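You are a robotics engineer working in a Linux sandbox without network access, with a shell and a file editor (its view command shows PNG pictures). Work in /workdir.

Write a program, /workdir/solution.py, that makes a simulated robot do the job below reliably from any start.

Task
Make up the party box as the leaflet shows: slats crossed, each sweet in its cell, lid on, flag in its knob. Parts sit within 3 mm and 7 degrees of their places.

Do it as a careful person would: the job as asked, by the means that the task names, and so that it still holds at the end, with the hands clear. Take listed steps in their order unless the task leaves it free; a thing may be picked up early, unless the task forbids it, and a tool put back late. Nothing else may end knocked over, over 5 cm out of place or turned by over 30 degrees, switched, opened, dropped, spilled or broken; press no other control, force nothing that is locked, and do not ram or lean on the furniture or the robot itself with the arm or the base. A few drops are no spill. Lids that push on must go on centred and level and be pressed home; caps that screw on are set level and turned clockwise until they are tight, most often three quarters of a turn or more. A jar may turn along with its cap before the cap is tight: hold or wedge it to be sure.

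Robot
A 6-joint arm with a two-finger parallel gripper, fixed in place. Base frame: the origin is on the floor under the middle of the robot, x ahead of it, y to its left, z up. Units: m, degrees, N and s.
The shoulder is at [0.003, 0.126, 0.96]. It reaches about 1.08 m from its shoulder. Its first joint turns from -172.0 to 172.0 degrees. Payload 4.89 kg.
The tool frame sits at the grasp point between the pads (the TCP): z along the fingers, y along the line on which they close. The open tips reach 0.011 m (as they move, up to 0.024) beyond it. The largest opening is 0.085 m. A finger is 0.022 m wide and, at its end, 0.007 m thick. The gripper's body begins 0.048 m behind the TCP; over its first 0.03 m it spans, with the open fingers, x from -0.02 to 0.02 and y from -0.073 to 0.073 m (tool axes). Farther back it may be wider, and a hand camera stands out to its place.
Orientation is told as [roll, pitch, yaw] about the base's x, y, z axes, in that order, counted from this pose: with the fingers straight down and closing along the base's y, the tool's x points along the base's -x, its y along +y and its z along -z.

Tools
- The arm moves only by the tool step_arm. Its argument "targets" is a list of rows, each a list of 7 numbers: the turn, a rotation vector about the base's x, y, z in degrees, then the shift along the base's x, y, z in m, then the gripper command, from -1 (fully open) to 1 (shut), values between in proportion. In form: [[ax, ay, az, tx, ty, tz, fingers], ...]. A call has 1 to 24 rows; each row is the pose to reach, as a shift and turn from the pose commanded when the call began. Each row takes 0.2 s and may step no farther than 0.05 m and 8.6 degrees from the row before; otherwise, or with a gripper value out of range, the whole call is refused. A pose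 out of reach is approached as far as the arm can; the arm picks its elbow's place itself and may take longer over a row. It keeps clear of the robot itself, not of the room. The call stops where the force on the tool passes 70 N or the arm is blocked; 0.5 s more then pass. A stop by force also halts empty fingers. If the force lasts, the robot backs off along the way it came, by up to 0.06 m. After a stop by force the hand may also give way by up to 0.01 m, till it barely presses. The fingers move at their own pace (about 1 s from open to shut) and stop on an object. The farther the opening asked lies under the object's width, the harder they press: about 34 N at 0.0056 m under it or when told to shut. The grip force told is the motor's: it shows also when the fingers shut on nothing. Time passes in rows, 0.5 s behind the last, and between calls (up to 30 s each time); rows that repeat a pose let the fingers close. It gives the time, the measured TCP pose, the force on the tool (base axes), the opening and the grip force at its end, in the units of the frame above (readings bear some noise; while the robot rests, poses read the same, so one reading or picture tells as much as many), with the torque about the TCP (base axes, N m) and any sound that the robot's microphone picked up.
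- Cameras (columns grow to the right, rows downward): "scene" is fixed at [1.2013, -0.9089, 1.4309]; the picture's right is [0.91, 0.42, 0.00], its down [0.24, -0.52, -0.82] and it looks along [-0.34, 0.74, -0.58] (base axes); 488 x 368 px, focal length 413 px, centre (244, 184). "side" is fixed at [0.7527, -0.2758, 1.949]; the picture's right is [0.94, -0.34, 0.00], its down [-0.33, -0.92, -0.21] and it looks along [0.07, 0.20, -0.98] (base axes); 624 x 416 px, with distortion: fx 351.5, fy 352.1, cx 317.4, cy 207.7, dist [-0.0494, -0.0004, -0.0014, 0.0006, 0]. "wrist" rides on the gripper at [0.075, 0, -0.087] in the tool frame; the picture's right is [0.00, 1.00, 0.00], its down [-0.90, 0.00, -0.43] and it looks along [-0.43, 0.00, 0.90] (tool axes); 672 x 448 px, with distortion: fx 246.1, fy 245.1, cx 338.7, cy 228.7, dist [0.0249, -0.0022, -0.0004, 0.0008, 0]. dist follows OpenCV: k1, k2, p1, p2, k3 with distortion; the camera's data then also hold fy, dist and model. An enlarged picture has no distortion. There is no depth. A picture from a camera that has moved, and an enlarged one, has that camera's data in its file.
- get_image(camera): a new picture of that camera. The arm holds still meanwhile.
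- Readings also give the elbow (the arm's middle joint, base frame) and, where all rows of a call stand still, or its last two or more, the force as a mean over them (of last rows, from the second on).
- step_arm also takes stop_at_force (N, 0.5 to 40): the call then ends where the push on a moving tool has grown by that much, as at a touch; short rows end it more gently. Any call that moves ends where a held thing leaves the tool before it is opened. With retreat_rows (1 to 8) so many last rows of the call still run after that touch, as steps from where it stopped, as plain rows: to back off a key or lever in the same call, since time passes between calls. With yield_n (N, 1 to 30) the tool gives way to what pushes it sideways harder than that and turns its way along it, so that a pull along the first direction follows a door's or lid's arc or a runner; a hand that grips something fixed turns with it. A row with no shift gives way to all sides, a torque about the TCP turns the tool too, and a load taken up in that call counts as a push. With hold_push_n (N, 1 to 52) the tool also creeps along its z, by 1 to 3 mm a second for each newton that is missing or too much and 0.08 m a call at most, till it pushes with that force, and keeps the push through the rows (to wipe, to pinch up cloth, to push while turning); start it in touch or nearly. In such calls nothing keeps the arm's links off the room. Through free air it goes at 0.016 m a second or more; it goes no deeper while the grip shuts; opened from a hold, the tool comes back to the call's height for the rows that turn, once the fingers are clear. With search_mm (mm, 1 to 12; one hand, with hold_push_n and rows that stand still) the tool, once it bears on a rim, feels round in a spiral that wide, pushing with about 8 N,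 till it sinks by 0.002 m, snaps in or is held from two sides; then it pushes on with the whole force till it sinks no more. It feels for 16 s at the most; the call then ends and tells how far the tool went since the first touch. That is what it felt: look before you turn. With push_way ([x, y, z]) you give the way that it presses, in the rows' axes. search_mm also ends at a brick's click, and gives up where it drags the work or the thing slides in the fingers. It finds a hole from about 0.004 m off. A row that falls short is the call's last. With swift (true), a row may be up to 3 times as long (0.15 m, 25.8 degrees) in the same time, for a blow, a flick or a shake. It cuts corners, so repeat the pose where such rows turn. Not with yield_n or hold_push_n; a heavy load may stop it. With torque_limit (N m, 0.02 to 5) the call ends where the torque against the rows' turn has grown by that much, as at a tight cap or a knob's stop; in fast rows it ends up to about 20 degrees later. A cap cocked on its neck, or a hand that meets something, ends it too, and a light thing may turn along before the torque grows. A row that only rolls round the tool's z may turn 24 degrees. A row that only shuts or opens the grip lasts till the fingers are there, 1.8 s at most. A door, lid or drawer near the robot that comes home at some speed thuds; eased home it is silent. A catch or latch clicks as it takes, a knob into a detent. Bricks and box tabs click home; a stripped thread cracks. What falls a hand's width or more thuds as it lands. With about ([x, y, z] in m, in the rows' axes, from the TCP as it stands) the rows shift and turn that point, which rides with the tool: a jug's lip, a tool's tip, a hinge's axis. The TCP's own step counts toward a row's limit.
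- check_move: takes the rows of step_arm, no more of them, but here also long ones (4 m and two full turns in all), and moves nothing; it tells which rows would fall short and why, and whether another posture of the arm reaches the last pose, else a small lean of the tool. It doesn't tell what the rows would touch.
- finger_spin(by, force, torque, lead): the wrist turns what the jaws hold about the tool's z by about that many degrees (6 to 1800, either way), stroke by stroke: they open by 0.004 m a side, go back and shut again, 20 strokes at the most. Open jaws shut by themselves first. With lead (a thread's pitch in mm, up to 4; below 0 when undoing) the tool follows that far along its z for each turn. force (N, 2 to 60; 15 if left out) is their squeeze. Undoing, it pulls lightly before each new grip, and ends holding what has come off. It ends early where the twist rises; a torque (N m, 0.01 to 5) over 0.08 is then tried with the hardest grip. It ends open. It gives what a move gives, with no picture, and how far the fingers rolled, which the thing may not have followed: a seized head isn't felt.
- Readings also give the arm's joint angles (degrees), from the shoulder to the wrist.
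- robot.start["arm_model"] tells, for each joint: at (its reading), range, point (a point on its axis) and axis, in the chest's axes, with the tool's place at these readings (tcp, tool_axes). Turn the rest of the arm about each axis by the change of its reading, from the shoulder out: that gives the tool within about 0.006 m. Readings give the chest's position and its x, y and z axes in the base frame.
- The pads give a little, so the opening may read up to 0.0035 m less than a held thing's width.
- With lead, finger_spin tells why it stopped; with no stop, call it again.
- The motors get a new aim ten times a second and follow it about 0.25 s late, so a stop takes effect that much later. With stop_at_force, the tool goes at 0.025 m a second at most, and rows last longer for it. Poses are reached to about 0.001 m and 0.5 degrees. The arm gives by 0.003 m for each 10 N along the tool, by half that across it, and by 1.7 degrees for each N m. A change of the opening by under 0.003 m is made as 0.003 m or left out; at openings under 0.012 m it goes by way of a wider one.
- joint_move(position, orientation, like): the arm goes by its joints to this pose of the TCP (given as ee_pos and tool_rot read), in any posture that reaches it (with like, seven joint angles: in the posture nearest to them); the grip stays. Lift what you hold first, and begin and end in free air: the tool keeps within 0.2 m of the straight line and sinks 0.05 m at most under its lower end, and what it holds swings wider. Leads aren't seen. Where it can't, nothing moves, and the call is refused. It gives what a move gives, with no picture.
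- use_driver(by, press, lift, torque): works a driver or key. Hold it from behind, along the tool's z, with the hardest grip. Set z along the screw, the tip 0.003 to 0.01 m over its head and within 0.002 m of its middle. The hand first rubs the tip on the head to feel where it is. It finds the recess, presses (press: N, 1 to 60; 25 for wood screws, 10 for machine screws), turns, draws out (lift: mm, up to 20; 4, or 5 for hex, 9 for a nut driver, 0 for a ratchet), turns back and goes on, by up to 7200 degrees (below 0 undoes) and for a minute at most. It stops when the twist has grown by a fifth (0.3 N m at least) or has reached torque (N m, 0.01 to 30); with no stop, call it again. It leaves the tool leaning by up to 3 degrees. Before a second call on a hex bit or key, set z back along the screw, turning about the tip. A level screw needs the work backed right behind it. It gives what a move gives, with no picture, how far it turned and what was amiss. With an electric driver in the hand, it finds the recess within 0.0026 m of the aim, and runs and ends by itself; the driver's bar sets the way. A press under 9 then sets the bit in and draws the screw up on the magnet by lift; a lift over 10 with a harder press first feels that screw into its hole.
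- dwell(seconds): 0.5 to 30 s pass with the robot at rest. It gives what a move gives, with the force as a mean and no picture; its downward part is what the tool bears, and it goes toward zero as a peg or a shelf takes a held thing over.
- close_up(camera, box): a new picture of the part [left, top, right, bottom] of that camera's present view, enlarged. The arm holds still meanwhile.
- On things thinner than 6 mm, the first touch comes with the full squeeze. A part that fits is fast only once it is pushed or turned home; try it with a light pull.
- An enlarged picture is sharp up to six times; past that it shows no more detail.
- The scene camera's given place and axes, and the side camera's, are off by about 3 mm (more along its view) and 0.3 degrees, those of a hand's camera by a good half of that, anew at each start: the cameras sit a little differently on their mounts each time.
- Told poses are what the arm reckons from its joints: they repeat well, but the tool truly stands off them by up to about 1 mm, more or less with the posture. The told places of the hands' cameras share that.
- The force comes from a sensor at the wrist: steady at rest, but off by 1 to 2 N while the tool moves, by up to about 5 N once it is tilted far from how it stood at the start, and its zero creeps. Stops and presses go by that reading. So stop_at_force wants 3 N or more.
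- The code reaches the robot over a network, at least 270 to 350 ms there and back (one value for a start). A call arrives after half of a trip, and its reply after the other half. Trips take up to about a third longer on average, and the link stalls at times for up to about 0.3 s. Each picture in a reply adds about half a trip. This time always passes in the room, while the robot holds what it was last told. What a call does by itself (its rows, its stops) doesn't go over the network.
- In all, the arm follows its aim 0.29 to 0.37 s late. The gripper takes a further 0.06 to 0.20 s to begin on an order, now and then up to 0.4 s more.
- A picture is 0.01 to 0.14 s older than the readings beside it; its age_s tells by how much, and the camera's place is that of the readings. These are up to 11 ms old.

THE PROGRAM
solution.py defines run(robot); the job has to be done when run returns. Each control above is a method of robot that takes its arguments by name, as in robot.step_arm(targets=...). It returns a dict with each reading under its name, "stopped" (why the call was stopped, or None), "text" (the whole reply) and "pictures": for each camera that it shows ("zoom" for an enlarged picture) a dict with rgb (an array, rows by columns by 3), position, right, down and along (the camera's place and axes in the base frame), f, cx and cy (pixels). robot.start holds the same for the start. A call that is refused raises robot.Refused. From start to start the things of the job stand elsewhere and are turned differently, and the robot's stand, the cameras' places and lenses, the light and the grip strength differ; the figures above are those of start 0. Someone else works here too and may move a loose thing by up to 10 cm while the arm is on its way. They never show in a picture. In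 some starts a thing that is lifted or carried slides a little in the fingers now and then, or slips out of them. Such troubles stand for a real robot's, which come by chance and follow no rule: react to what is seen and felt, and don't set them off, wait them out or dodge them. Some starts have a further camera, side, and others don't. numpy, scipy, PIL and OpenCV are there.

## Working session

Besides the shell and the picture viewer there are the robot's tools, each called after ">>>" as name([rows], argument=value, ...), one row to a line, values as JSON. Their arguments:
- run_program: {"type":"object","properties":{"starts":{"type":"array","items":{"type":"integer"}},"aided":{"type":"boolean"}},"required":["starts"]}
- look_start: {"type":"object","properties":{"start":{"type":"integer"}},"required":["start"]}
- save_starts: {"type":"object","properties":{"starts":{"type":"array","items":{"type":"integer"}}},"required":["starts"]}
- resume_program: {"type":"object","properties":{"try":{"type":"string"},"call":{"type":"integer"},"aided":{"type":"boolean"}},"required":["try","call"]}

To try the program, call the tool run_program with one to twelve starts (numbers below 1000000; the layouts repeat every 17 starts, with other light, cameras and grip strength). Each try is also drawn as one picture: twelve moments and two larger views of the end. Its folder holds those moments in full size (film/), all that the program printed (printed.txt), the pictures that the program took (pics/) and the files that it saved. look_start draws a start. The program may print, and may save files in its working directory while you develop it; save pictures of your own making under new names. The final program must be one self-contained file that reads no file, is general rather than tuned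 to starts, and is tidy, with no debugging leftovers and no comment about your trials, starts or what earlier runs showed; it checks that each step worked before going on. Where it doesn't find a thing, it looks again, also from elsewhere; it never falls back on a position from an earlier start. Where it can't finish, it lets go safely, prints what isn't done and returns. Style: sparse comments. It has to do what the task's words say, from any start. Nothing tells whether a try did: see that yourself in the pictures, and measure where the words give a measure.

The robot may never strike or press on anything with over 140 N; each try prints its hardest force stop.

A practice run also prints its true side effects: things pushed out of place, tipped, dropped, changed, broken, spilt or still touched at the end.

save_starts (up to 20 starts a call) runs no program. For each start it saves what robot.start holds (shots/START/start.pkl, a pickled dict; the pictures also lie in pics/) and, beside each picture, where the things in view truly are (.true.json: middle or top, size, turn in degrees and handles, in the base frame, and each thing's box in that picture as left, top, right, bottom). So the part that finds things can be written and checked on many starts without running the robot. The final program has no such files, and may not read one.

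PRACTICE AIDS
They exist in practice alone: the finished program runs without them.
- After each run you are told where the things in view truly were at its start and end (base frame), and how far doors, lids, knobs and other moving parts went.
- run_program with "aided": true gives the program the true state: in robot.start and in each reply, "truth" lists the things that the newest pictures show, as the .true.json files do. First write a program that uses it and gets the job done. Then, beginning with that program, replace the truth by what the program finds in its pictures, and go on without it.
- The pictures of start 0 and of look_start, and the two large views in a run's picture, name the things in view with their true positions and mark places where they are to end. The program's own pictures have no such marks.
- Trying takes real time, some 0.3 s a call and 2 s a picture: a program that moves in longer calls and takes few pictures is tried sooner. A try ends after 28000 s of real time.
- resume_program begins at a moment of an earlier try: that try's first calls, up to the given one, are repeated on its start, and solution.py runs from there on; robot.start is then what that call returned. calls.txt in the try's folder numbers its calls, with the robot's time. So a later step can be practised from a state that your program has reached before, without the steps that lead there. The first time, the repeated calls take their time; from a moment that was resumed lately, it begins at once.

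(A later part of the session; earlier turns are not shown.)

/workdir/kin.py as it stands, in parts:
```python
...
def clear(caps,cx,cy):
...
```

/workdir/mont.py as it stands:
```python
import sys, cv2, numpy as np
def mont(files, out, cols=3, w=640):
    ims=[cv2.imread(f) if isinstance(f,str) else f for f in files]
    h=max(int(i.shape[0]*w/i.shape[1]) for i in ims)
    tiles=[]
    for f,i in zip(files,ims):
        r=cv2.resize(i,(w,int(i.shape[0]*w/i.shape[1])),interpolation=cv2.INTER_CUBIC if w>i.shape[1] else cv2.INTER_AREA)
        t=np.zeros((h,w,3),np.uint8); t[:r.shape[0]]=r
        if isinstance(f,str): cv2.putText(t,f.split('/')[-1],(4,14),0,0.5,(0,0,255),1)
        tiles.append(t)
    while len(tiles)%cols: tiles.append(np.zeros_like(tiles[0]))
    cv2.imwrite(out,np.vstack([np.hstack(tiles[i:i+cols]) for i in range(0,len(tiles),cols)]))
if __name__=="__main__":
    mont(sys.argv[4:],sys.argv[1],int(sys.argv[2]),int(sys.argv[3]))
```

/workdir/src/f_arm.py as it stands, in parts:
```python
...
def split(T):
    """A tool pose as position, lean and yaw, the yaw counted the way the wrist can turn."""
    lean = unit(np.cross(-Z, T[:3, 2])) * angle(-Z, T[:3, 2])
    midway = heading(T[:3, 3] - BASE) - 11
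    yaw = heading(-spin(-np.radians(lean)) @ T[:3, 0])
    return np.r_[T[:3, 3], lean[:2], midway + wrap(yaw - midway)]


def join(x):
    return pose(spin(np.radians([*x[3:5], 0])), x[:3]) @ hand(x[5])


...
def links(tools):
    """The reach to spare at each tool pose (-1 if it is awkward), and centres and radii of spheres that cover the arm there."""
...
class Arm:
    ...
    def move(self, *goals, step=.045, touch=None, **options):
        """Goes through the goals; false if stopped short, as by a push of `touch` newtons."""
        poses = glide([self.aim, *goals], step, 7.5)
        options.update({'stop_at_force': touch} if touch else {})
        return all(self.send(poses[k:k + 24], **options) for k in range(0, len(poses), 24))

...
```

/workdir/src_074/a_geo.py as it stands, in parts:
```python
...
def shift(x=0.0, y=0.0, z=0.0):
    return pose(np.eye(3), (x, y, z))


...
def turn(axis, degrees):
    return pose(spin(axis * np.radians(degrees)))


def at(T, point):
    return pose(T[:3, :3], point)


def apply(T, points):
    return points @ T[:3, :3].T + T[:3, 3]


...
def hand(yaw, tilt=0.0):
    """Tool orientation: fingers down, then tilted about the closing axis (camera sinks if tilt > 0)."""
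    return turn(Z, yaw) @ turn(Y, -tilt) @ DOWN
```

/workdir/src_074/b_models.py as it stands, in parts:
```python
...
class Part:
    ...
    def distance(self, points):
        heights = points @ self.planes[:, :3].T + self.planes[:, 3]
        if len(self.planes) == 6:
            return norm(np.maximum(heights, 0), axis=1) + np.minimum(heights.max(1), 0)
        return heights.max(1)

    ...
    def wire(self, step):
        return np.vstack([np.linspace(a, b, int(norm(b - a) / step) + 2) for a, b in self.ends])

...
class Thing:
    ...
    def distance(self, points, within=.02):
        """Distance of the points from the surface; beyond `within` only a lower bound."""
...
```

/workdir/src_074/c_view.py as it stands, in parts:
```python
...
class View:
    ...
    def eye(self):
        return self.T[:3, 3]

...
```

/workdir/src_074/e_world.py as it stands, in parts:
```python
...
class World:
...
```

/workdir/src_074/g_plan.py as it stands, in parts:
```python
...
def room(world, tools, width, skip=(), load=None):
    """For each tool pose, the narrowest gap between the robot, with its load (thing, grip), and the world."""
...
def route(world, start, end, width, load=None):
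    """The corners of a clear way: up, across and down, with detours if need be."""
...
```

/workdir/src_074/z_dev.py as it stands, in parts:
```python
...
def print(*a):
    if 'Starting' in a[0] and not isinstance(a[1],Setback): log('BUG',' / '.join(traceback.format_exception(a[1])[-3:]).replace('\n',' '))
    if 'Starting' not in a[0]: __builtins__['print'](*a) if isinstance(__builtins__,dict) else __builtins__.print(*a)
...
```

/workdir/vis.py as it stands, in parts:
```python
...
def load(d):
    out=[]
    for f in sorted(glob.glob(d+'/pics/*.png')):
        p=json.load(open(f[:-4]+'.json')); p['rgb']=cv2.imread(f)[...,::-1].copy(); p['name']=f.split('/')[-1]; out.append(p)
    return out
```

View /workdir/m1.png

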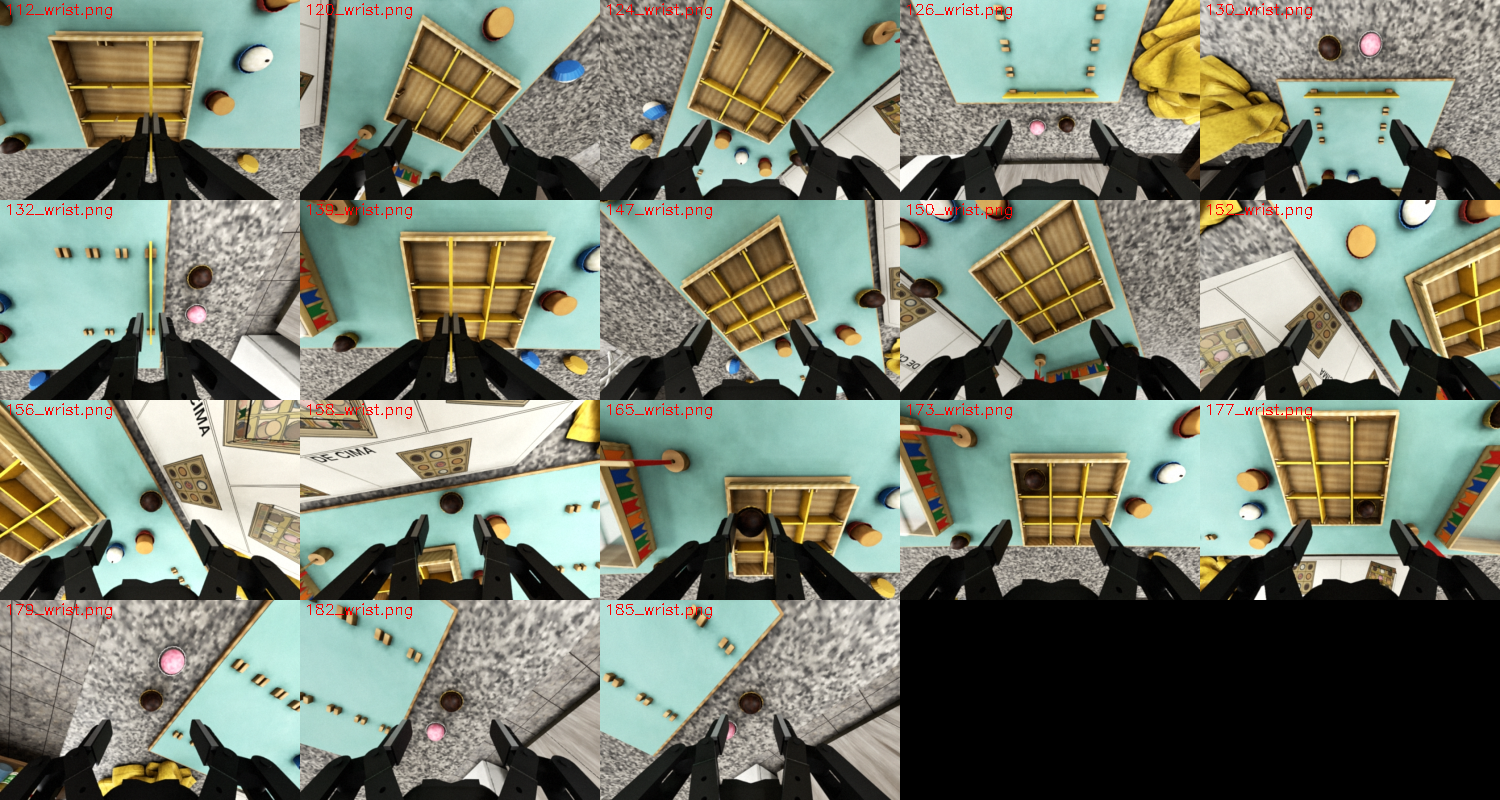

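```bash
cd /workdir; R=runs/075_start227/pics; python mont.py m1.png 5 300 $(ls $R | grep png | awk -F_ '$1>=186 && $1<=250' | sort -n | head -20 | sed "s#^#$R/#"); python - <<'EOF'
import json,glob,re,numpy as np
fs=sorted(glob.glob('/workdir/runs/075_start227/pics/*_wrist.json'),key=lambda f:int(re.findall(r'(\d+)_wrist',f)[0]))
for f in fs:
    n=int(re.findall(r'(\d+)_wrist',f)[0])
    if 170<=n<=225:
        d=json.load(open(f)); print(n,{k:(np.round(v,3).tolist() if k in('position','along','right') else v) for k,v in d.items() if k in('position','along','right','time_s')})
print(d.keys())
EOF
```

```text
173 {'position': [0.777, -0.208, 0.959], 'right': [-0.001, 1.0, 0.002], 'along': [0.432, 0.002, -0.902]}
177 {'position': [0.926, -0.208, 0.959], 'right': [-0.004, -1.0, -0.002], 'along': [-0.429, 0.003, -0.903]}
179 {'position': [0.842, 0.348, 0.915], 'right': [0.497, -0.868, -0.008], 'along': [-0.378, -0.208, -0.902]}
182 {'position': [0.711, 0.274, 0.915], 'right': [-0.5, 0.866, -0.002], 'along': [0.375, 0.214, -0.902]}
185 {'position': [0.723, 0.259, 0.909], 'right': [-0.708, 0.706, -0.002], 'along': [0.307, 0.304, -0.902]}
191 {'position': [0.861, -0.236, 0.926], 'right': [0.005, 1.0, -0.001], 'along': [0.428, -0.003, -0.904]}
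200 {'position': [0.833, -0.208, 0.959], 'right': [-0.001, 1.0, -0.001], 'along': [0.432, -0.0, -0.902]}
203 {'position': [0.983, -0.208, 0.96], 'right': [0.001, -1.0, -0.005], 'along': [-0.43, 0.004, -0.903]}
211 {'position': [0.908, -0.133, 0.96], 'right': [1.0, -0.0, -0.001], 'along': [-0.001, -0.427, -0.904]}
214 {'position': [0.908, -0.283, 0.96], 'right': [-1.0, -0.0, -0.001], 'along': [0.001, 0.427, -0.904]}
216 {'position': [0.961, -0.401, 0.944], 'right': [-0.867, -0.498, -0.001], 'along': [0.04, -0.067, -0.997]}
220 {'position': [0.842, -0.341, 0.868], 'right': [0.499, 0.866, -0.0], 'along': [0.714, -0.411, -0.567]}
223 {'position': [0.632, -0.181, 1.262], 'right': [-0.001, -1.0, -0.004], 'along': [-0.427, 0.004, -0.904]}
225 {'position': [0.687, 0.043, 1.172], 'right': [0.863, -0.505, 0.002], 'along': [-0.416, -0.712, -0.566]}
dict_keys(['position', 'right', 'down', 'along', 'f', 'cx', 'cy', 'fy', 'dist', 'model', 'age_s'])
```

View /workdir/m1.png

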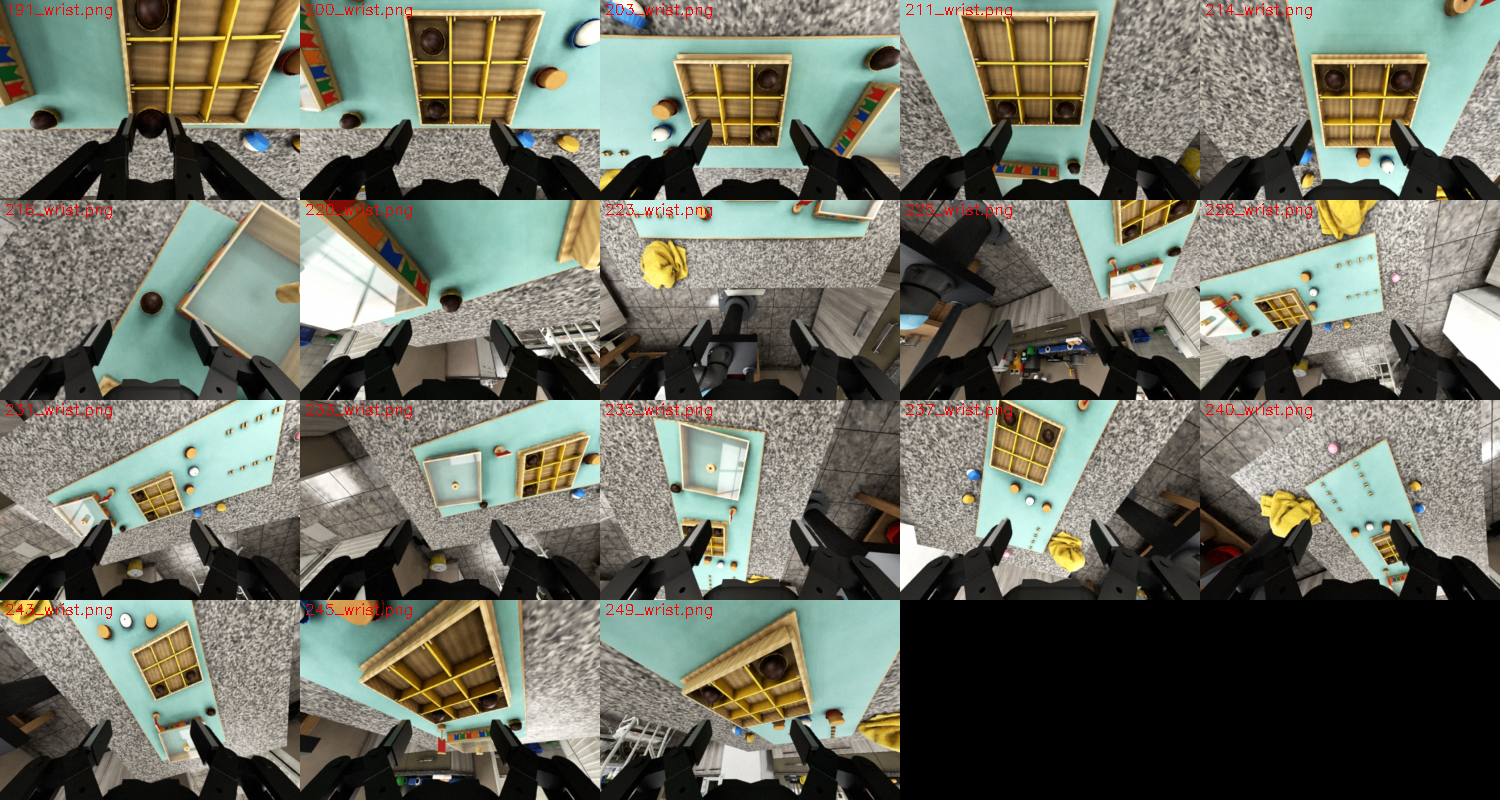

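```bash
cd /workdir; cp solution.py final_074.py; cat > solution.py <<'EOF'
def run(robot):
    s = robot.start
    print({k: s[k] for k in s if k in ('time_s', 'ee_pos', 'tool_rot', 'elbow', 'stopped')}, s['text'][:900])
    robot.get_image(camera='scene')
    robot.get_image(camera='side')
EOF
```

```text
(no output)
```

>>> resume_program(try="075_start227", call=152)

```text
start 227: the program ran to its end; ended at 400 s after 2 calls; force stops 0; side effects: none; picture: runs/076_start227/film.png
truly, at the start (base frame, m): divider slat middle [0.81, 0.115, 0.764], turned -180.0 degrees; divider slat middle [0.81, 0.155, 0.764], turned -180.0 degrees; divider slat middle [0.81, 0.195, 0.764], turned -180.0 degrees; divider slat middle [0.81, 0.235, 0.764], turned -180.0 degrees; chocolate sweet middle [1.041, 0.067, 0.756], turned 98.0 degrees; chocolate sweet middle [0.775, 0.311, 0.757], turned -11.0 degrees; chocolate sweet middle [0.693, -0.076, 0.769], turned 161.0 degrees; chocolate sweet middle [0.966, -0.414, 0.769], turned -125.0 degrees; coconut sweet middle [1.029, -0.037, 0.757], turned -105.0 degrees; coconut sweet middle [0.814, -0.013, 0.769], turned 14.0 degrees; peanut fudge middle [0.877, -0.045, 0.768], turned -12.0 degrees; peanut fudge middle [0.745, -0.011, 0.768], turned 122.0 degrees; strawberry sweet middle [0.84, 0.316, 0.757], turned -49.0 degrees; window lid middle [0.822, -0.507, 0.785], turned 173.0 degrees; little flag middle [0.76, -0.342, 0.794], turned 90.0 degrees; sweets leaflet middle [0.56, -0.18, 0.873], turned 90.0 degrees
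truly, at the end (base frame, m): divider slat middle [0.906, -0.18, 0.77], turned 90.0 degrees; divider slat middle [0.85, -0.18, 0.77], turned -90.0 degrees; divider slat middle [0.878, -0.152, 0.77], turned -180.0 degrees; divider slat middle [0.878, -0.209, 0.77], turned 180.0 degrees; chocolate sweet middle [1.041, 0.067, 0.756], turned 98.0 degrees; chocolate sweet middle [0.775, 0.311, 0.757], turned -11.0 degrees; chocolate sweet middle [0.822, -0.236, 0.775], turned 170.0 degrees; chocolate sweet middle [0.966, -0.414, 0.769], turned -125.0 degrees; coconut sweet middle [1.029, -0.037, 0.757], turned -105.0 degrees; coconut sweet middle [0.814, -0.013, 0.769], turned 14.0 degrees; peanut fudge middle [0.877, -0.045, 0.768], turned -12.0 degrees; peanut fudge middle [0.745, -0.011, 0.768], turned 122.0 degrees; strawberry sweet middle [0.84, 0.316, 0.757], turned -49.0 degrees; window lid middle [0.822, -0.507, 0.785], turned 173.0 degrees; little flag middle [0.76, -0.343, 0.794], turned 90.0 degrees; yellow t-shirt middle [0.562, 0.196, 0.772], its own corners (two of the hem, then the upper outer ends) [[0.641, 0.2, 0.741], [0.569, 0.192, 0.741], [0.513, 0.294, 0.741], [0.617, 0.119, 0.741]], the middle of its top edge [0.478, 0.219, 0.745], 20% lying open
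{'stopped': None, 'time_s': 398.7, 'ee_pos': [0.7752, 0.3108, 0.8209], 'tool_rot': [-0.2, -0.1, 45.1], 'elbow': [0.368, 0.0821, 1.241]} time_s: 398.7
ee_pos: [0.7752, 0.3108, 0.8209]
tool_rot: [-0.2, -0.1, 45.1]
ft_force: [-0.4, -0.1, 0.1]
wrist_torque: [0.05, -0.04, 0.0]
grip_width: 0.0519
grip_force: 0.0
joint angles: [13.6, 48.5, 0.0, 68.5, 117.2, 90.1, -31.5]
elbow: [0.368, 0.0821, 1.241]
joints allow a turn about the tool's z of: [200.0, -140.0]
chest position: [-0.0, 0.0, 0.9599]
chest axes: [[1.0, 0.0, 0.0], [0.0, 1.0, 0.0], [0.0, 0.0, 1.0]]
```

```bash
cd /workdir; R=runs/076_start227/pics; ls $R; python mont.py m1.png 2 620 $(ls $R/*scene.png | tail -1) $(ls $R/*side.png | tail -1)
```

```text
186_scene.json
186_scene.png
187_side.json
187_side.png
```

View /workdir/m1.png

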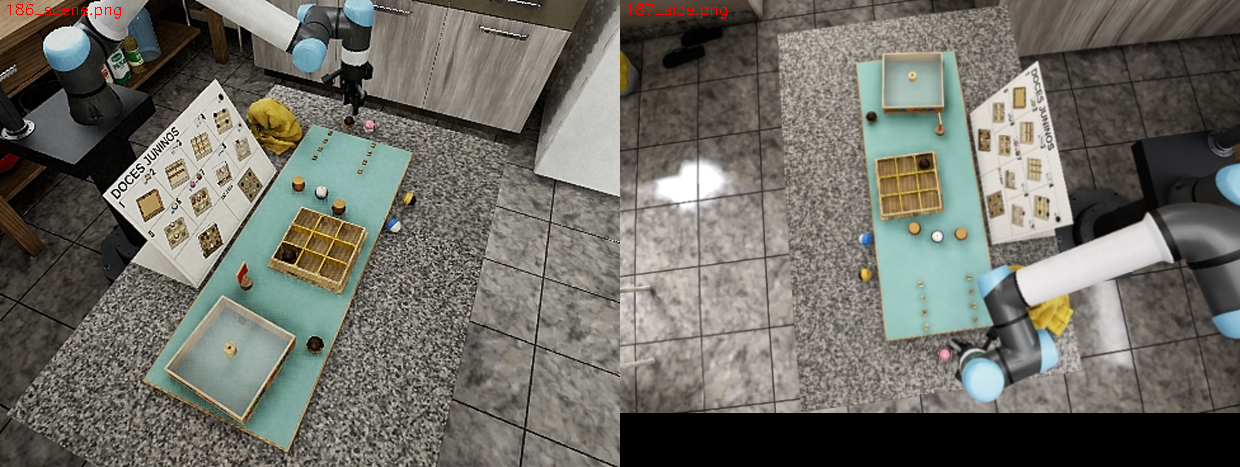

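>>> resume_program(try="075_start227", call=161)

```text
start 227: the program ran to its end; ended at 419 s after 2 calls; force stops 0; side effects: sweets leaflet on the floor; sweets brigadeiro1 is still touched; picture: runs/077_start227/film.png
truly, at the start (base frame, m): divider slat middle [0.81, 0.115, 0.764], turned -180.0 degrees; divider slat middle [0.81, 0.155, 0.764], turned -180.0 degrees; divider slat middle [0.81, 0.195, 0.764], turned -180.0 degrees; divider slat middle [0.81, 0.235, 0.764], turned -180.0 degrees; chocolate sweet middle [1.041, 0.067, 0.756], turned 98.0 degrees; chocolate sweet middle [0.775, 0.311, 0.757], turned -11.0 degrees; chocolate sweet middle [0.693, -0.076, 0.769], turned 161.0 degrees; chocolate sweet middle [0.966, -0.414, 0.769], turned -125.0 degrees; coconut sweet middle [1.029, -0.037, 0.757], turned -105.0 degrees; coconut sweet middle [0.814, -0.013, 0.769], turned 14.0 degrees; peanut fudge middle [0.877, -0.045, 0.768], turned -12.0 degrees; peanut fudge middle [0.745, -0.011, 0.768], turned 122.0 degrees; strawberry sweet middle [0.84, 0.316, 0.757], turned -49.0 degrees; window lid middle [0.822, -0.507, 0.785], turned 173.0 degrees; little flag middle [0.76, -0.342, 0.794], turned 90.0 degrees; sweets leaflet middle [0.56, -0.18, 0.873], turned 90.0 degrees
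truly, at the end (base frame, m): divider slat middle [0.906, -0.18, 0.77], turned 90.0 degrees; divider slat middle [0.85, -0.18, 0.77], turned -90.0 degrees; divider slat middle [0.878, -0.152, 0.77], turned -180.0 degrees; divider slat middle [0.878, -0.209, 0.77], turned 180.0 degrees; chocolate sweet middle [1.041, 0.067, 0.756], turned 98.0 degrees; chocolate sweet middle [0.935, -0.236, 0.789], turned -56.0 degrees; chocolate sweet middle [0.822, -0.236, 0.775], turned 170.0 degrees; chocolate sweet middle [0.966, -0.414, 0.769], turned -125.0 degrees; coconut sweet middle [1.029, -0.037, 0.757], turned -105.0 degrees; coconut sweet middle [0.814, -0.013, 0.769], turned 14.0 degrees; peanut fudge middle [0.877, -0.045, 0.768], turned -12.0 degrees; peanut fudge middle [0.745, -0.011, 0.768], turned 122.0 degrees; strawberry sweet middle [0.84, 0.316, 0.757], turned -49.0 degrees; window lid middle [0.822, -0.507, 0.785], turned 173.0 degrees; little flag middle [0.76, -0.343, 0.794], turned 90.0 degrees; sweets box middle [0.878, -0.18, 0.768], turned 90.0 degrees
{'stopped': None, 'time_s': 417.4, 'ee_pos': [0.9354, -0.2372, 0.803], 'tool_rot': [0.1, -0.1, 0.1], 'elbow': [0.435, -0.1569, 1.084]} time_s: 417.4
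ee_pos: [0.9354, -0.2372, 0.803]
tool_rot: [0.1, -0.1, 0.1]
ft_force: [-0.3, 0.5, -0.3]
wrist_torque: [-0.04, -0.02, -0.01]
grip_width: 0.036
grip_force: 18.5
joint angles: [-23.7, 73.0, 0.0, 22.8, 95.8, 89.9, -23.8]
elbow: [0.435, -0.1569, 1.084]
joints allow a turn about the tool's z of: [190.0, -150.0]
the upper arm leant on something, up to 29 N
chest position: [-0.0, 0.0, 0.9599]
chest axes: [[1.0, 0.0, 0.0], [0.0, 1.0, 0.0], [0.0, 0.0, 1.0]]
heard: thud, thud
```

```bash
cd /workdir; R=runs/077_start227/pics; ls $R; python mont.py m1.png 2 620 $(ls $R/*scene.png | tail -1) $(ls $R/*side.png | tail -1)
```

```text
197_scene.json
197_scene.png
198_side.json
198_side.png
```

View /workdir/m1.png

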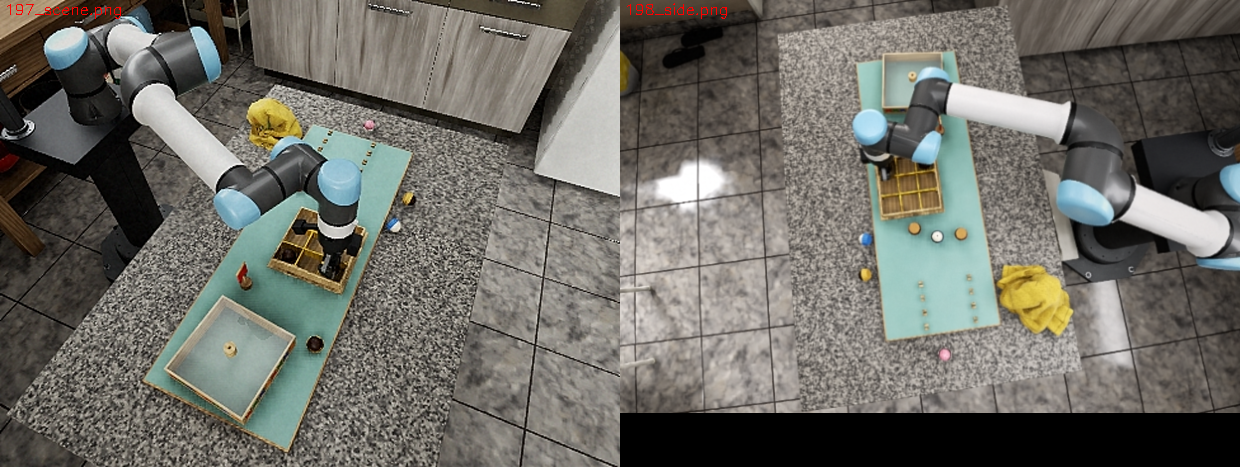

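```bash
cd /workdir; cat > solution.py <<'EOF'
def run(robot):
    s = robot.start
    print(s['text'][:900], list(s))
    robot.get_image(camera='scene')
    robot.get_image(camera='side')
EOF
```

```text
(no output)
```

>>> resume_program(try="075_start227", call=160)

```text
start 227: the program ran to its end; ended at 416 s after 2 calls; force stops 0; side effects: sweets brigadeiro1 is still touched; picture: runs/078_start227/film.png
truly, at the start (base frame, m): divider slat middle [0.81, 0.115, 0.764], turned -180.0 degrees; divider slat middle [0.81, 0.155, 0.764], turned -180.0 degrees; divider slat middle [0.81, 0.195, 0.764], turned -180.0 degrees; divider slat middle [0.81, 0.235, 0.764], turned -180.0 degrees; chocolate sweet middle [1.041, 0.067, 0.756], turned 98.0 degrees; chocolate sweet middle [0.775, 0.311, 0.757], turned -11.0 degrees; chocolate sweet middle [0.693, -0.076, 0.769], turned 161.0 degrees; chocolate sweet middle [0.966, -0.414, 0.769], turned -125.0 degrees; coconut sweet middle [1.029, -0.037, 0.757], turned -105.0 degrees; coconut sweet middle [0.814, -0.013, 0.769], turned 14.0 degrees; peanut fudge middle [0.877, -0.045, 0.768], turned -12.0 degrees; peanut fudge middle [0.745, -0.011, 0.768], turned 122.0 degrees; strawberry sweet middle [0.84, 0.316, 0.757], turned -49.0 degrees; window lid middle [0.822, -0.507, 0.785], turned 173.0 degrees; little flag middle [0.76, -0.342, 0.794], turned 90.0 degrees; sweets leaflet middle [0.56, -0.18, 0.873], turned 90.0 degrees
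truly, at the end (base frame, m): divider slat middle [0.906, -0.18, 0.77], turned 90.0 degrees; divider slat middle [0.85, -0.18, 0.77], turned -90.0 degrees; divider slat middle [0.878, -0.152, 0.77], turned -180.0 degrees; divider slat middle [0.878, -0.209, 0.77], turned 180.0 degrees; chocolate sweet middle [1.041, 0.067, 0.756], turned 98.0 degrees; chocolate sweet middle [0.935, -0.237, 0.823], turned -56.0 degrees; chocolate sweet middle [0.822, -0.236, 0.775], turned 170.0 degrees; chocolate sweet middle [0.966, -0.414, 0.769], turned -125.0 degrees; coconut sweet middle [1.029, -0.037, 0.757], turned -105.0 degrees; coconut sweet middle [0.814, -0.013, 0.769], turned 14.0 degrees; peanut fudge middle [0.877, -0.045, 0.768], turned -12.0 degrees; peanut fudge middle [0.745, -0.011, 0.768], turned 122.0 degrees; strawberry sweet middle [0.84, 0.316, 0.757], turned -49.0 degrees; window lid middle [0.822, -0.507, 0.785], turned 173.0 degrees; little flag middle [0.76, -0.343, 0.794], turned 90.0 degrees; sweets box middle [0.878, -0.18, 0.768], turned 90.0 degrees
time_s: 414.7
ee_pos: [0.9351, -0.2376, 0.8373]
tool_rot: [-0.1, 0.1, -0.3]
ft_force: [-0.5, 0.2, -0.5]
mean force: [-0.23, 0.29, -0.4]
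wrist_torque: [0.02, -0.05, -0.01]
grip_width: 0.036
grip_force: 18.3
joint angles: [-23.6, 72.4, 0.0, 18.9, 91.2, 90.2, -23.4]
elbow: [0.4341, -0.1561, 1.0879]
joints allow a turn about the tool's z of: [190.0, -150.0]
chest position: [-0.0, 0.0, 0.9599]
chest axes: [[1.0, 0.0, 0.0], [0.0, 1.0, 0.0], [0.0, 0.0, 1.0]] ['stopped', 'text', 'time_s', 'ee_pos', 'tool_rot', 'ft_force', 'mean force', 'wrist_torque', 'grip_width', 'grip_force', 'joint angles', 'elbow', "joints allow a turn about the tool's z of", 'chest position', 'chest axes', 'pictures', 'arm_model']
```

```bash
cd /workdir; R=runs/078_start227/pics; ls $R; python mont.py m1.png 2 620 $(ls $R/*scene.png | tail -1) $(ls $R/*side.png | tail -1)
```

```text
195_scene.json
195_scene.png
196_side.json
196_side.png
```

View /workdir/m1.png

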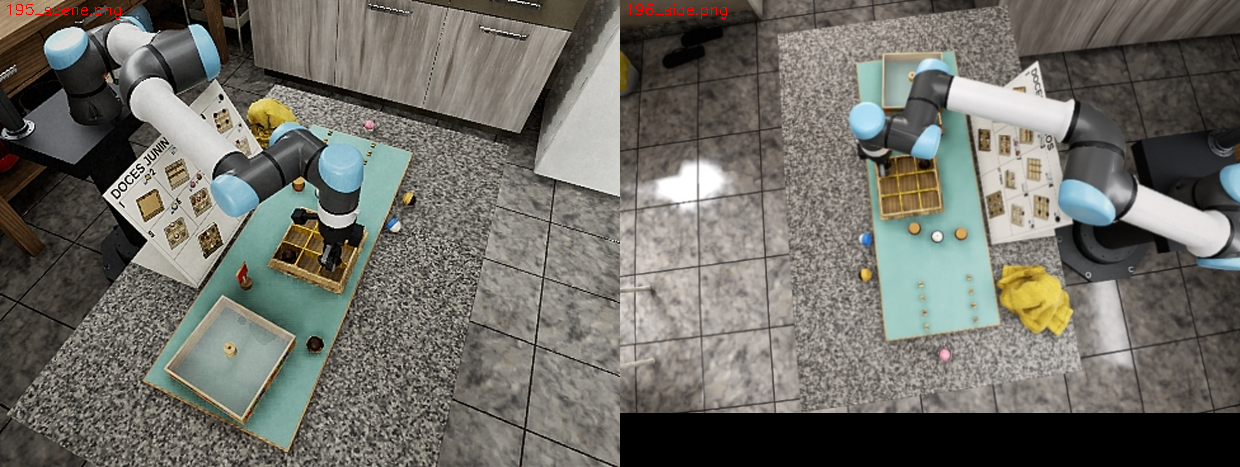

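```bash
cd /workdir; cat > solution.py <<'EOF'
def run(robot):
    known = ('time_s', 'ee_pos', 'tool_rot', 'ft_force', 'mean force', 'wrist_t', 'grip_', 'joint', 'elbow', 'chest')
    g = 1 - 2 * .032 / .085
    def go(rows, **k):
        r = robot.step_arm(targets=rows, **k)
        print(r['time_s'], r['ee_pos'], r['joint angles'][1:5:2], r['elbow'][2], [l for l in r['text'].split('\n') if not l.startswith(known)])
    robot.close_up(camera='scene', box=[90, 30, 250, 150])
    for k in range(9):
        go([[0, 0, 0, 0, 0, -.0038, g]], stop_at_force=4)
    robot.close_up(camera='scene', box=[90, 30, 250, 150])
    go([[0, 0, 0, 0, 0, .0038 * k, g] for k in range(1, 10)])
    go([[0, 0, 0, 0, 0, -.0038 * k, g] for k in range(1, 10)], stop_at_force=4)
EOF
```

```text
(no output)
```

>>> resume_program(try="075_start227", call=160)

```text
start 227: the program ran to its end; ended at 432 s after 13 calls; force stops 0; side effects: sweets leaflet on the floor; sweets brigadeiro1 is still touched; picture: runs/079_start227/film.png
truly, at the start (base frame, m): divider slat middle [0.81, 0.115, 0.764], turned -180.0 degrees; divider slat middle [0.81, 0.155, 0.764], turned -180.0 degrees; divider slat middle [0.81, 0.195, 0.764], turned -180.0 degrees; divider slat middle [0.81, 0.235, 0.764], turned -180.0 degrees; chocolate sweet middle [1.041, 0.067, 0.756], turned 98.0 degrees; chocolate sweet middle [0.775, 0.311, 0.757], turned -11.0 degrees; chocolate sweet middle [0.693, -0.076, 0.769], turned 161.0 degrees; chocolate sweet middle [0.966, -0.414, 0.769], turned -125.0 degrees; coconut sweet middle [1.029, -0.037, 0.757], turned -105.0 degrees; coconut sweet middle [0.814, -0.013, 0.769], turned 14.0 degrees; peanut fudge middle [0.877, -0.045, 0.768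], turned -12.0 degrees; peanut fudge middle [0.745, -0.011, 0.768], turned 122.0 degrees; strawberry sweet middle [0.84, 0.316, 0.757], turned -49.0 degrees; window lid middle [0.822, -0.507, 0.785], turned 173.0 degrees; little flag middle [0.76, -0.342, 0.794], turned 90.0 degrees; sweets leaflet middle [0.56, -0.18, 0.873], turned 90.0 degrees
truly, at the end (base frame, m): divider slat middle [0.906, -0.18, 0.77], turned 90.0 degrees; divider slat middle [0.85, -0.18, 0.77], turned -90.0 degrees; divider slat middle [0.878, -0.152, 0.77], turned -180.0 degrees; divider slat middle [0.878, -0.209, 0.77], turned 180.0 degrees; chocolate sweet middle [1.041, 0.067, 0.756], turned 98.0 degrees; chocolate sweet middle [0.935, -0.236, 0.789], turned -56.0 degrees; chocolate sweet middle [0.822, -0.236, 0.775], turned 170.0 degrees; chocolate sweet middle [0.966, -0.414, 0.769], turned -125.0 degrees; coconut sweet middle [1.029, -0.037, 0.757], turned -105.0 degrees; coconut sweet middle [0.814, -0.013, 0.769], turned 14.0 degrees; peanut fudge middle [0.877, -0.045, 0.768], turned -12.0 degrees; peanut fudge middle [0.745, -0.011, 0.768], turned 122.0 degrees; strawberry sweet middle [0.84, 0.316, 0.757], turned -49.0 degrees; window lid middle [0.822, -0.507, 0.785], turned 173.0 degrees; little flag middle [0.76, -0.343, 0.794], turned 90.0 degrees; sweets box middle [0.878, -0.18, 0.768], turned 90.0 degrees
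416.4 [0.9356, -0.2374, 0.8345] [72.6, 18.9] 1.0871 ['the upper arm leant on something, up to 4 N']
417.6 [0.9355, -0.237, 0.8304] [72.8, 19.2] 1.0859 ['the upper arm leant on something, up to 7 N']
418.9 [0.9356, -0.237, 0.8265] [72.8, 19.8] 1.0859 ['the upper arm leant on something, up to 7 N']
420.1 [0.9359, -0.2369, 0.8236] [72.8, 20.1] 1.0859 ['the upper arm leant on something, up to 8 N']
421.3 [0.9351, -0.2373, 0.8188] [72.8, 20.9] 1.0859 ['the upper arm leant on something, up to 12 N']
422.5 [0.9349, -0.2372, 0.8152] [72.8, 21.3] 1.085 ['the upper arm leant on something, up to 8 N']
423.7 [0.9353, -0.2373, 0.812] [72.9, 21.7] 1.085 ['the upper arm leant on something, up to 9 N']
424.9 [0.9351, -0.2373, 0.8069] [73.1, 21.9] 1.083 ['the upper arm leant on something, up to 29 N']
426.1 [0.935, -0.237, 0.8037] [73.2, 22.1] 1.083 ['heard: thud']
429.4 [0.9352, -0.2371, 0.8378] [72.5, 18.6] 1.088 []
432.2 [0.935, -0.2371, 0.8031] [73.2, 22.2] 1.0831 []
```

```bash
cd /workdir; cp final_074.py solution.py; ls runs/079_start227/pics; cat > t60.py <<'EOF'
import json, numpy as np, cv2
from final_074 import *
np.set_printoptions(precision=4,suppress=True,linewidth=200)
tool=at(hand(0),(.9356,-.2374,.8345))
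sp,c,r=links(tool[None]); c=c[0]
L=Thing('leaflet',shift(.56,-.18,.74))
d=L.distance(c,.2)-r
k=np.argsort(d)[:5]; print(sp,k,d[k]); print(c[k]); print(c[11],c[12],c[15],c[16])
print(apply(L.T,L.corners)[:8])
ims=[]
for f in ['runs/079_start227/pics/195_zoom','runs/078_start227/pics/196_side']:
    try: j=json.load(open(f+'.json'))
    except Exception as e: print(e); continue
    im=cv2.imread(f+'.png'); s=1 if 'zoom' in f else 3
    im=cv2.resize(im,None,fx=s,fy=s,interpolation=cv2.INTER_CUBIC)
    def pr(P):
        q=(P-np.array(j['position']))@np.array([j['right'],j['down'],j['along']]).T
        u=q[:,:2]/q[:,2:]
        if 'dist' in j and j['dist']: u=u*(1+j['dist'][0]*(u**2).sum(1,keepdims=True))
        return (u*j['f']+[j['cx'],j['cy']])*s, q[:,2]
    uv,z=pr(c)
    for p,zz,rr in zip(uv,z,r): cv2.circle(im,tuple(p.round().astype(int).tolist()),int(rr*j['f']*s/zz),(0,255,0),1)
    uv,z=pr(apply(L.T,L.parts[0].wire(.005)))
    for p in uv: cv2.circle(im,tuple(p.round().astype(int).tolist()),1,(0,0,255),-1)
    if s>1: im=im[150:850,900:1750]
    ims.append(im)
from mont import mont
mont(ims,'m1.png',2,750)
EOF
python t60.py
```

```text
196_zoom.json
196_zoom.png
206_zoom.json
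206_zoom.png
[0.0043] [15 14 11 20 13] [0.027  0.0326 0.036  0.0394 0.0404]
[[ 0.4903 -0.0281  1.0875]
 [ 0.4743 -0.0647  1.0875]
 [ 0.4867 -0.0363  1.0875]
 [ 0.5186 -0.1933  1.0849]
 [ 0.4582 -0.1014  1.0875]]
[ 0.4867 -0.0363  1.0875] [ 0.4422 -0.138   1.0875] [ 0.4903 -0.0281  1.0875] [ 0.4341 -0.1563  1.0875]
[[ 0.6524 -0.39    0.7444]
 [ 0.5107 -0.39    1.0043]
 [ 0.6524  0.03    0.7444]
 [ 0.5107  0.03    1.0043]
 [ 0.655  -0.39    0.7458]
 [ 0.5133 -0.39    1.0057]
 [ 0.655   0.03    0.7458]
 [ 0.5133  0.03    1.0057]]
[Errno 2] No such file or directory: 'runs/079_start227/pics/195_zoom.json'
```

View /workdir/m1.png

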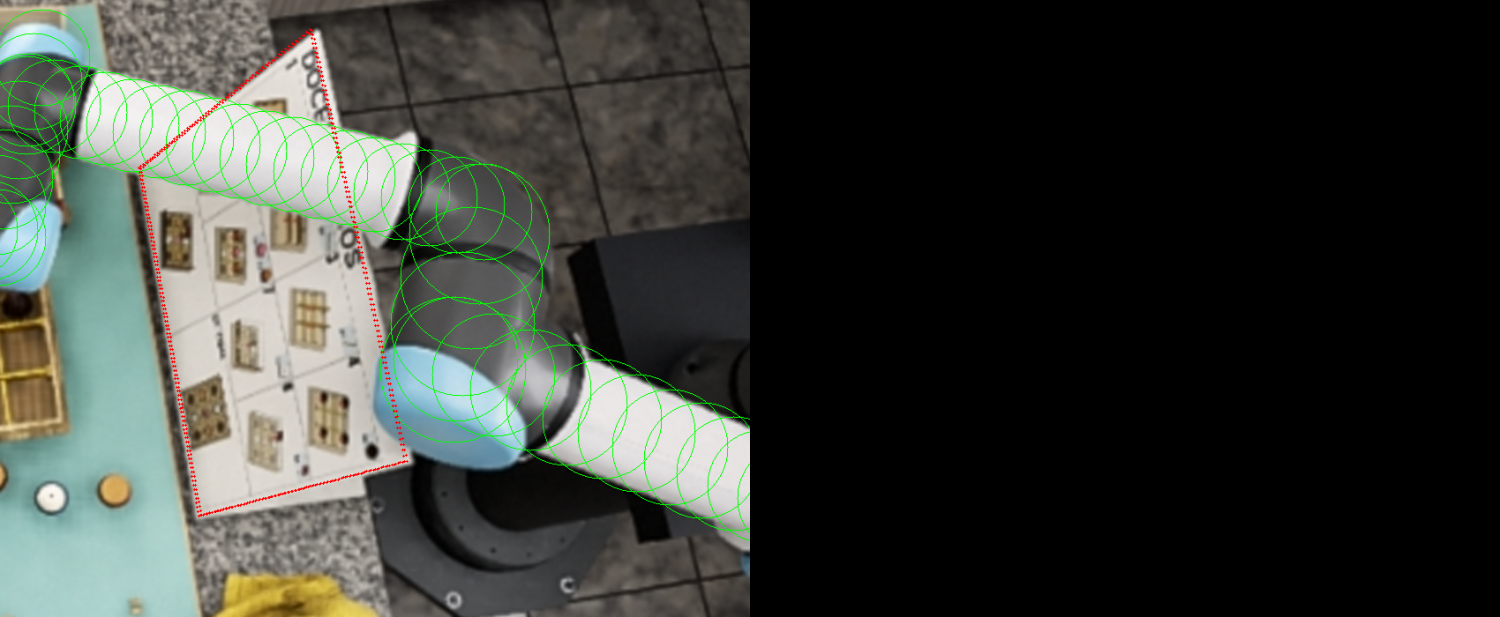

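```bash
cd /workdir; sed -i 's/195_zoom/196_zoom/; s/,.runs\/078_start227\/pics\/196_side.//; s/mont(ims,.m1.png.,2,750)/mont(ims+[cv2.imread("runs\/079_start227\/pics\/196_zoom.png")],"m1.png",2,750)/' t60.py; python t60.py >/dev/null; grep -l "leant" runs/*/printed.txt runs/*/log.txt 2>/dev/null | head; python - <<'EOF'
import pickle,glob
s=pickle.load(open(sorted(glob.glob('/workdir/shots/*/start.pkl'))[0],'rb'))
print(s['arm_model'])
EOF
```

```text
runs/077_start227/printed.txt
runs/079_start227/printed.txt
{'at': [24.29, -10.81, 0.0, 116.49, 105.62, 89.96, 24.3], 'range': [[-170.0, 170.0], [-95.0, 112.0], [0.0, 0.0], [2.0, 164.0], [-66.0, 273.0], [-170.0, 170.0], [-175.0, 175.0]], 'point': [[0.06, 0.0, 0.0], [0.0032, 0.1258, 0.0], [0.0032, 0.1258, 0.0], [-0.0155, -0.0264, 0.4175], [0.3285, 0.1289, 0.3115], [0.2762, 0.2446, 0.3115], [0.3672, 0.2858, 0.2114]], 'axis': [[0.0, 0.0, 1.0], [-0.4114, 0.9115, 0.0], [0.0, 0.0, 0.0], [-0.4114, 0.9115, 0.0], [0.4114, -0.9115, 0.0], [-0.9115, -0.4114, 0.0011], [-0.0013, 0.0002, -1.0]], 'slides': [False, False, False, False, False, False, False], 'tcp': [0.3671, 0.2858, 0.0693], 'tool_axes': [[-1.0, 0.0001, 0.0013], [0.0001, 1.0, 0.0002], [-0.0013, 0.0002, -1.0]]}
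```

View /workdir/m1.png

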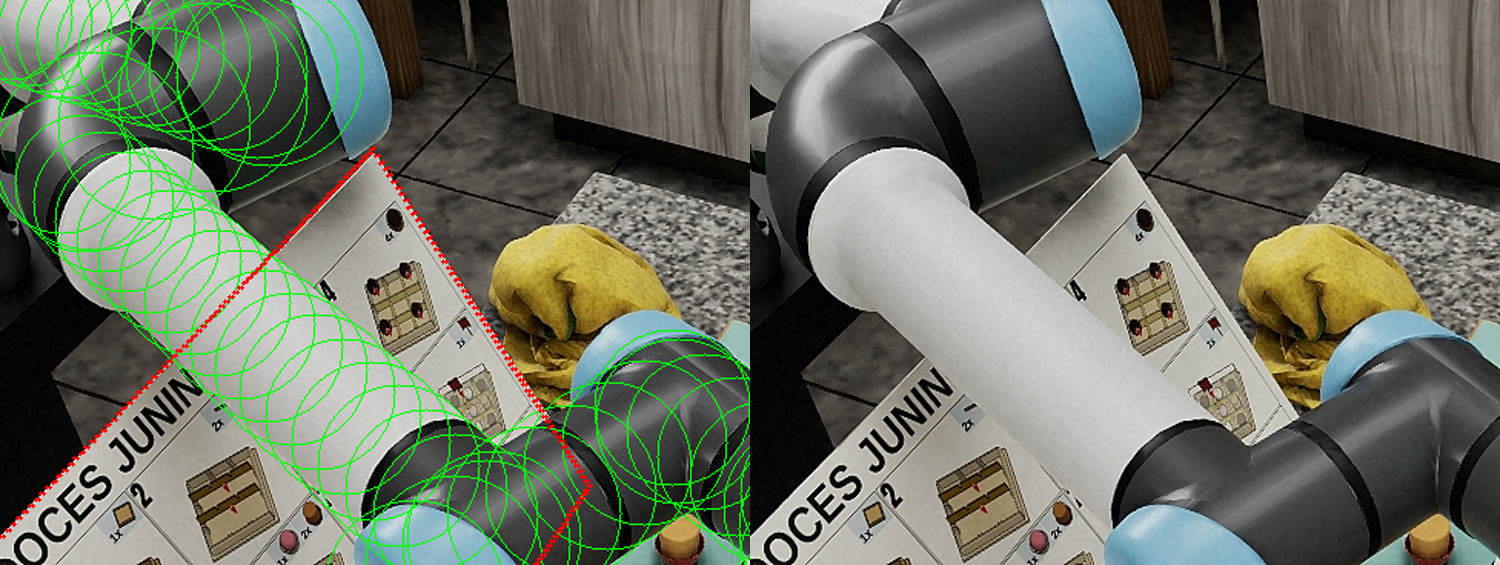

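```bash
cd /workdir; cat > t61.py <<'EOF'
import numpy as np, pickle
from final_074 import *
np.set_printoptions(precision=3,suppress=True,linewidth=200)
L=Thing('leaflet',shift(.56,-.18,.74))
board=Thing('board',shift(.83,-.18,.752))
W=World(board); W.things=[L,Thing('box',shift(.878,-.18,.752)),Thing('lid',shift(.822,-.507,.752)),Thing('flag',shift(.76,-.342,.752))]
groups={'upper':range(0,12),'elbow':range(12,16),'fore':range(16,34),'w1':range(34,42),'w2':range(42,48),'w3':range(48,54)}
big=np.r_[[.085]*12,[.085]*4,[.07]*18,[.06]*8,[.06]*6,[.055]*6]
rng=np.random.default_rng(1)
N=150000
x=np.c_[rng.uniform(.62,1.12,N),rng.uniform(-.5,.3,N),rng.uniform(.87,1.0,N),np.zeros(N),rng.uniform(-65,10,N),rng.choice([0,90,180],N)]
x[:,5]=0
tools=np.array([join(v) for v in x])
sp,c,r=links(tools)
ok=sp>.003
x,tools,c=x[ok],tools[ok],c[ok]
d=L.distance(c.reshape(-1,3),.3).reshape(len(c),-1)
g=d-big
out=[]
for name,idx,axis in [('fore20',[19,20],.07),('fore45',[23,24],.07),('fore75',[28,29],.07),('w1mid',[37,38],.06),('w1cap',[34],.06),('w1in',[41],.06),('w2',[42,43],.06)]:
    near=np.zeros(54,bool)
    for gname,rr in groups.items():
        if idx[0] in rr: near[list(rr)]=True
    if name.startswith('w1in') or name=='w2': near[38:48]=True
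    if name.startswith('w1'): near[30:34]=True
    if name=='fore20': near[12]=True
    k=np.argmin(np.where(near,d,9),1)
    sel=np.isin(k,idx)&(abs(d[np.arange(len(d)),k]-(axis+.025))<.004)
    other=np.where(near,9,g).min(1)
    cand=np.flatnonzero(sel); cand=cand[np.argsort(-other[cand])][:200]
    cand=[i for i in cand if room(W,tools[i:i+1],.04)[0]>.015]
    if not cand: print(name,'none'); continue
    i=cand[0]; print(name,x[i],k[i],d[i,k[i]].round(3),'other gap',other[i].round(3),np.argmin(np.where(near,9,g[i])))
    out.append((name,x[i].round(4).tolist(),int(k[i])))
print(out); pickle.dump(out,open('probe_poses.pkl','wb'))
EOF
python t61.py
```

```text
fore20 [  1.024   0.292   0.907   0.    -62.838   0.   ] 20 0.097 other gap 0.089 13
fore45 [  0.995   0.179   0.945   0.    -62.084   0.   ] 24 0.098 other gap 0.123 12
fore75 [  0.886  -0.485   0.901   0.    -33.622   0.   ] 28 0.099 other gap 0.096 37
w1mid [  0.687   0.131   0.945   0.    -40.774   0.   ] 37 0.082 other gap 0.07 43
w1cap [  0.655   0.237   0.974   0.    -48.404   0.   ] 34 0.089 other gap 0.12 29
w1in none
w2 [  0.707  -0.498   0.973   0.    -47.466   0.   ] 42 0.088 other gap 0.097 52
[('fore20', [1.0237, 0.2921, 0.907, 0.0, -62.8381, 0.0], 20), ('fore45', [0.9948, 0.1791, 0.9446, 0.0, -62.0836, 0.0], 24), ('fore75', [0.8857, -0.4846, 0.9012, 0.0, -33.6218, 0.0], 28), ('w1mid', [0.6872, 0.1306, 0.9446, 0.0, -40.7735, 0.0], 37), ('w1cap', [0.6552, 0.2367, 0.9741, 0.0, -48.4045, 0.0], 34), ('w2', [0.7066, -0.4982, 0.9729, 0.0, -47.4662, 0.0], 42)]
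```

```bash
cd /workdir; cat > mkprobe.sh <<'EOS'
#!/bin/bash
cd /workdir; cp final_074.py solution.py; cat >> solution.py <<EOF
PROBES=$1
EOF
cat >> solution.py <<'EOF'
_links=links
BIG=np.r_[[.07]*12,[.07]*4,[.06]*18,[.055]*8,[.055]*6,[.05]*6]
def links(t):
    s,c,r=_links(t); return s,c,BIG
def run(robot):
    arm=Arm(robot); arm.opening=.032
    texts=[]
    class P:
        def step_arm(s,**k):
            r=robot.step_arm(**k); texts.extend(l for l in r['text'].split('\n') if 'lean' in l or 'heard' in l); return r
    arm.robot=P()
    L=Thing('leaflet',shift(.56,-.18,.74))
    W=World(Thing('board',shift(.83,-.18,.752))); W.things=[L,Thing('box',shift(.878,-.18,.752)),Thing('lid',shift(.822,-.507,.752)),Thing('flag',shift(.76,-.342,.752))]
    def truth():
        T=robot.get_image(camera='scene')['truth']; T=T['things'] if isinstance(T,dict) else T
        return next((o for o in T if 'leaflet' in o['name']),None)
    o0=truth(); print(o0 and {k:o0[k] for k in o0 if k in ('centre','yaw','tilt')})
    arm.move(shift(-.07,.03,.03)@arm.aim,shift(-.09,.04,.12)@arm.aim)
    for name,x,k in PROBES:
        tool=join(np.array(x))
        def dist(T): return L.distance(_links(T[None])[1][0],.3)
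        grp=next(g for g in (range(0,16),range(16,34),range(34,42),range(42,48),range(48,54)) if k in g)
        def f(T): return dist(T)[list(grp)].min()
        try: cs=route(W,arm.aim,tool,.04)
        except Setback: print(name,'no route'); continue
        arm.move(cs[0],cs[0],cs[1],cs[2],cs[2],tool)
        o1=truth(); way=[tool]
        if texts: print(name,'on the way',texts); texts.clear()
        for n in range(22):
            T=arm.aim; gr=np.array([f(shift(*.001*e)@T)-f(T) for e in np.eye(3)])/.001
            T=shift(*-gr*min(.003/(gr@gr),.01/norm(gr)))@T
            if T[2,3]<.85: print('too low'); break
            arm.move(T); way.append(T)
            o=truth(); moved=norm(np.array(o['centre'])-o1['centre']) if o and o1 else -1
            if texts or moved>.0007: break
        d=dist(arm.T); print(name,n,'axis distance %.4f'%f(arm.T),'k',list(grp)[np.argmin(d[list(grp)])],'moved %.4f'%moved,texts,'min by link',[round(d[a:b].min(),3) for a,b in ((0,12),(12,16),(16,34),(34,42),(42,48),(48,54))]); texts.clear()
        arm.move(*way[::-1][1:]); texts.clear()
        o=truth()
        if not o or o.get('tilt',0)>3 or o['centre'][2]<.86: print('lost',o and o['centre']); return
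        L.T=at(turn(Z,o['yaw']-o0['yaw']),np.array([.56,-.18,.74])+np.array(o['centre'])-o0['centre'])
EOF
EOS
chmod +x mkprobe.sh; ./mkprobe.sh "[('fore75', [0.8857, -0.4846, 0.9012, 0.0, -33.6218, 0.0], 28),('w2', [0.7066, -0.4982, 0.9729, 0.0, -47.4662, 0.0], 42),('fore20', [1.0237, 0.2921, 0.907, 0.0, -62.8381, 0.0], 20), ('fore45', [0.9948, 0.1791, 0.9446, 0.0, -62.0836, 0.0], 24),  ('w1mid', [0.6872, 0.1306, 0.9446, 0.0, -40.7735, 0.0], 37), ('w1cap', [0.6552, 0.2367, 0.9741, 0.0, -48.4045, 0.0], 34)]"; python -m py_compile solution.py
```

```text
(no output)
```

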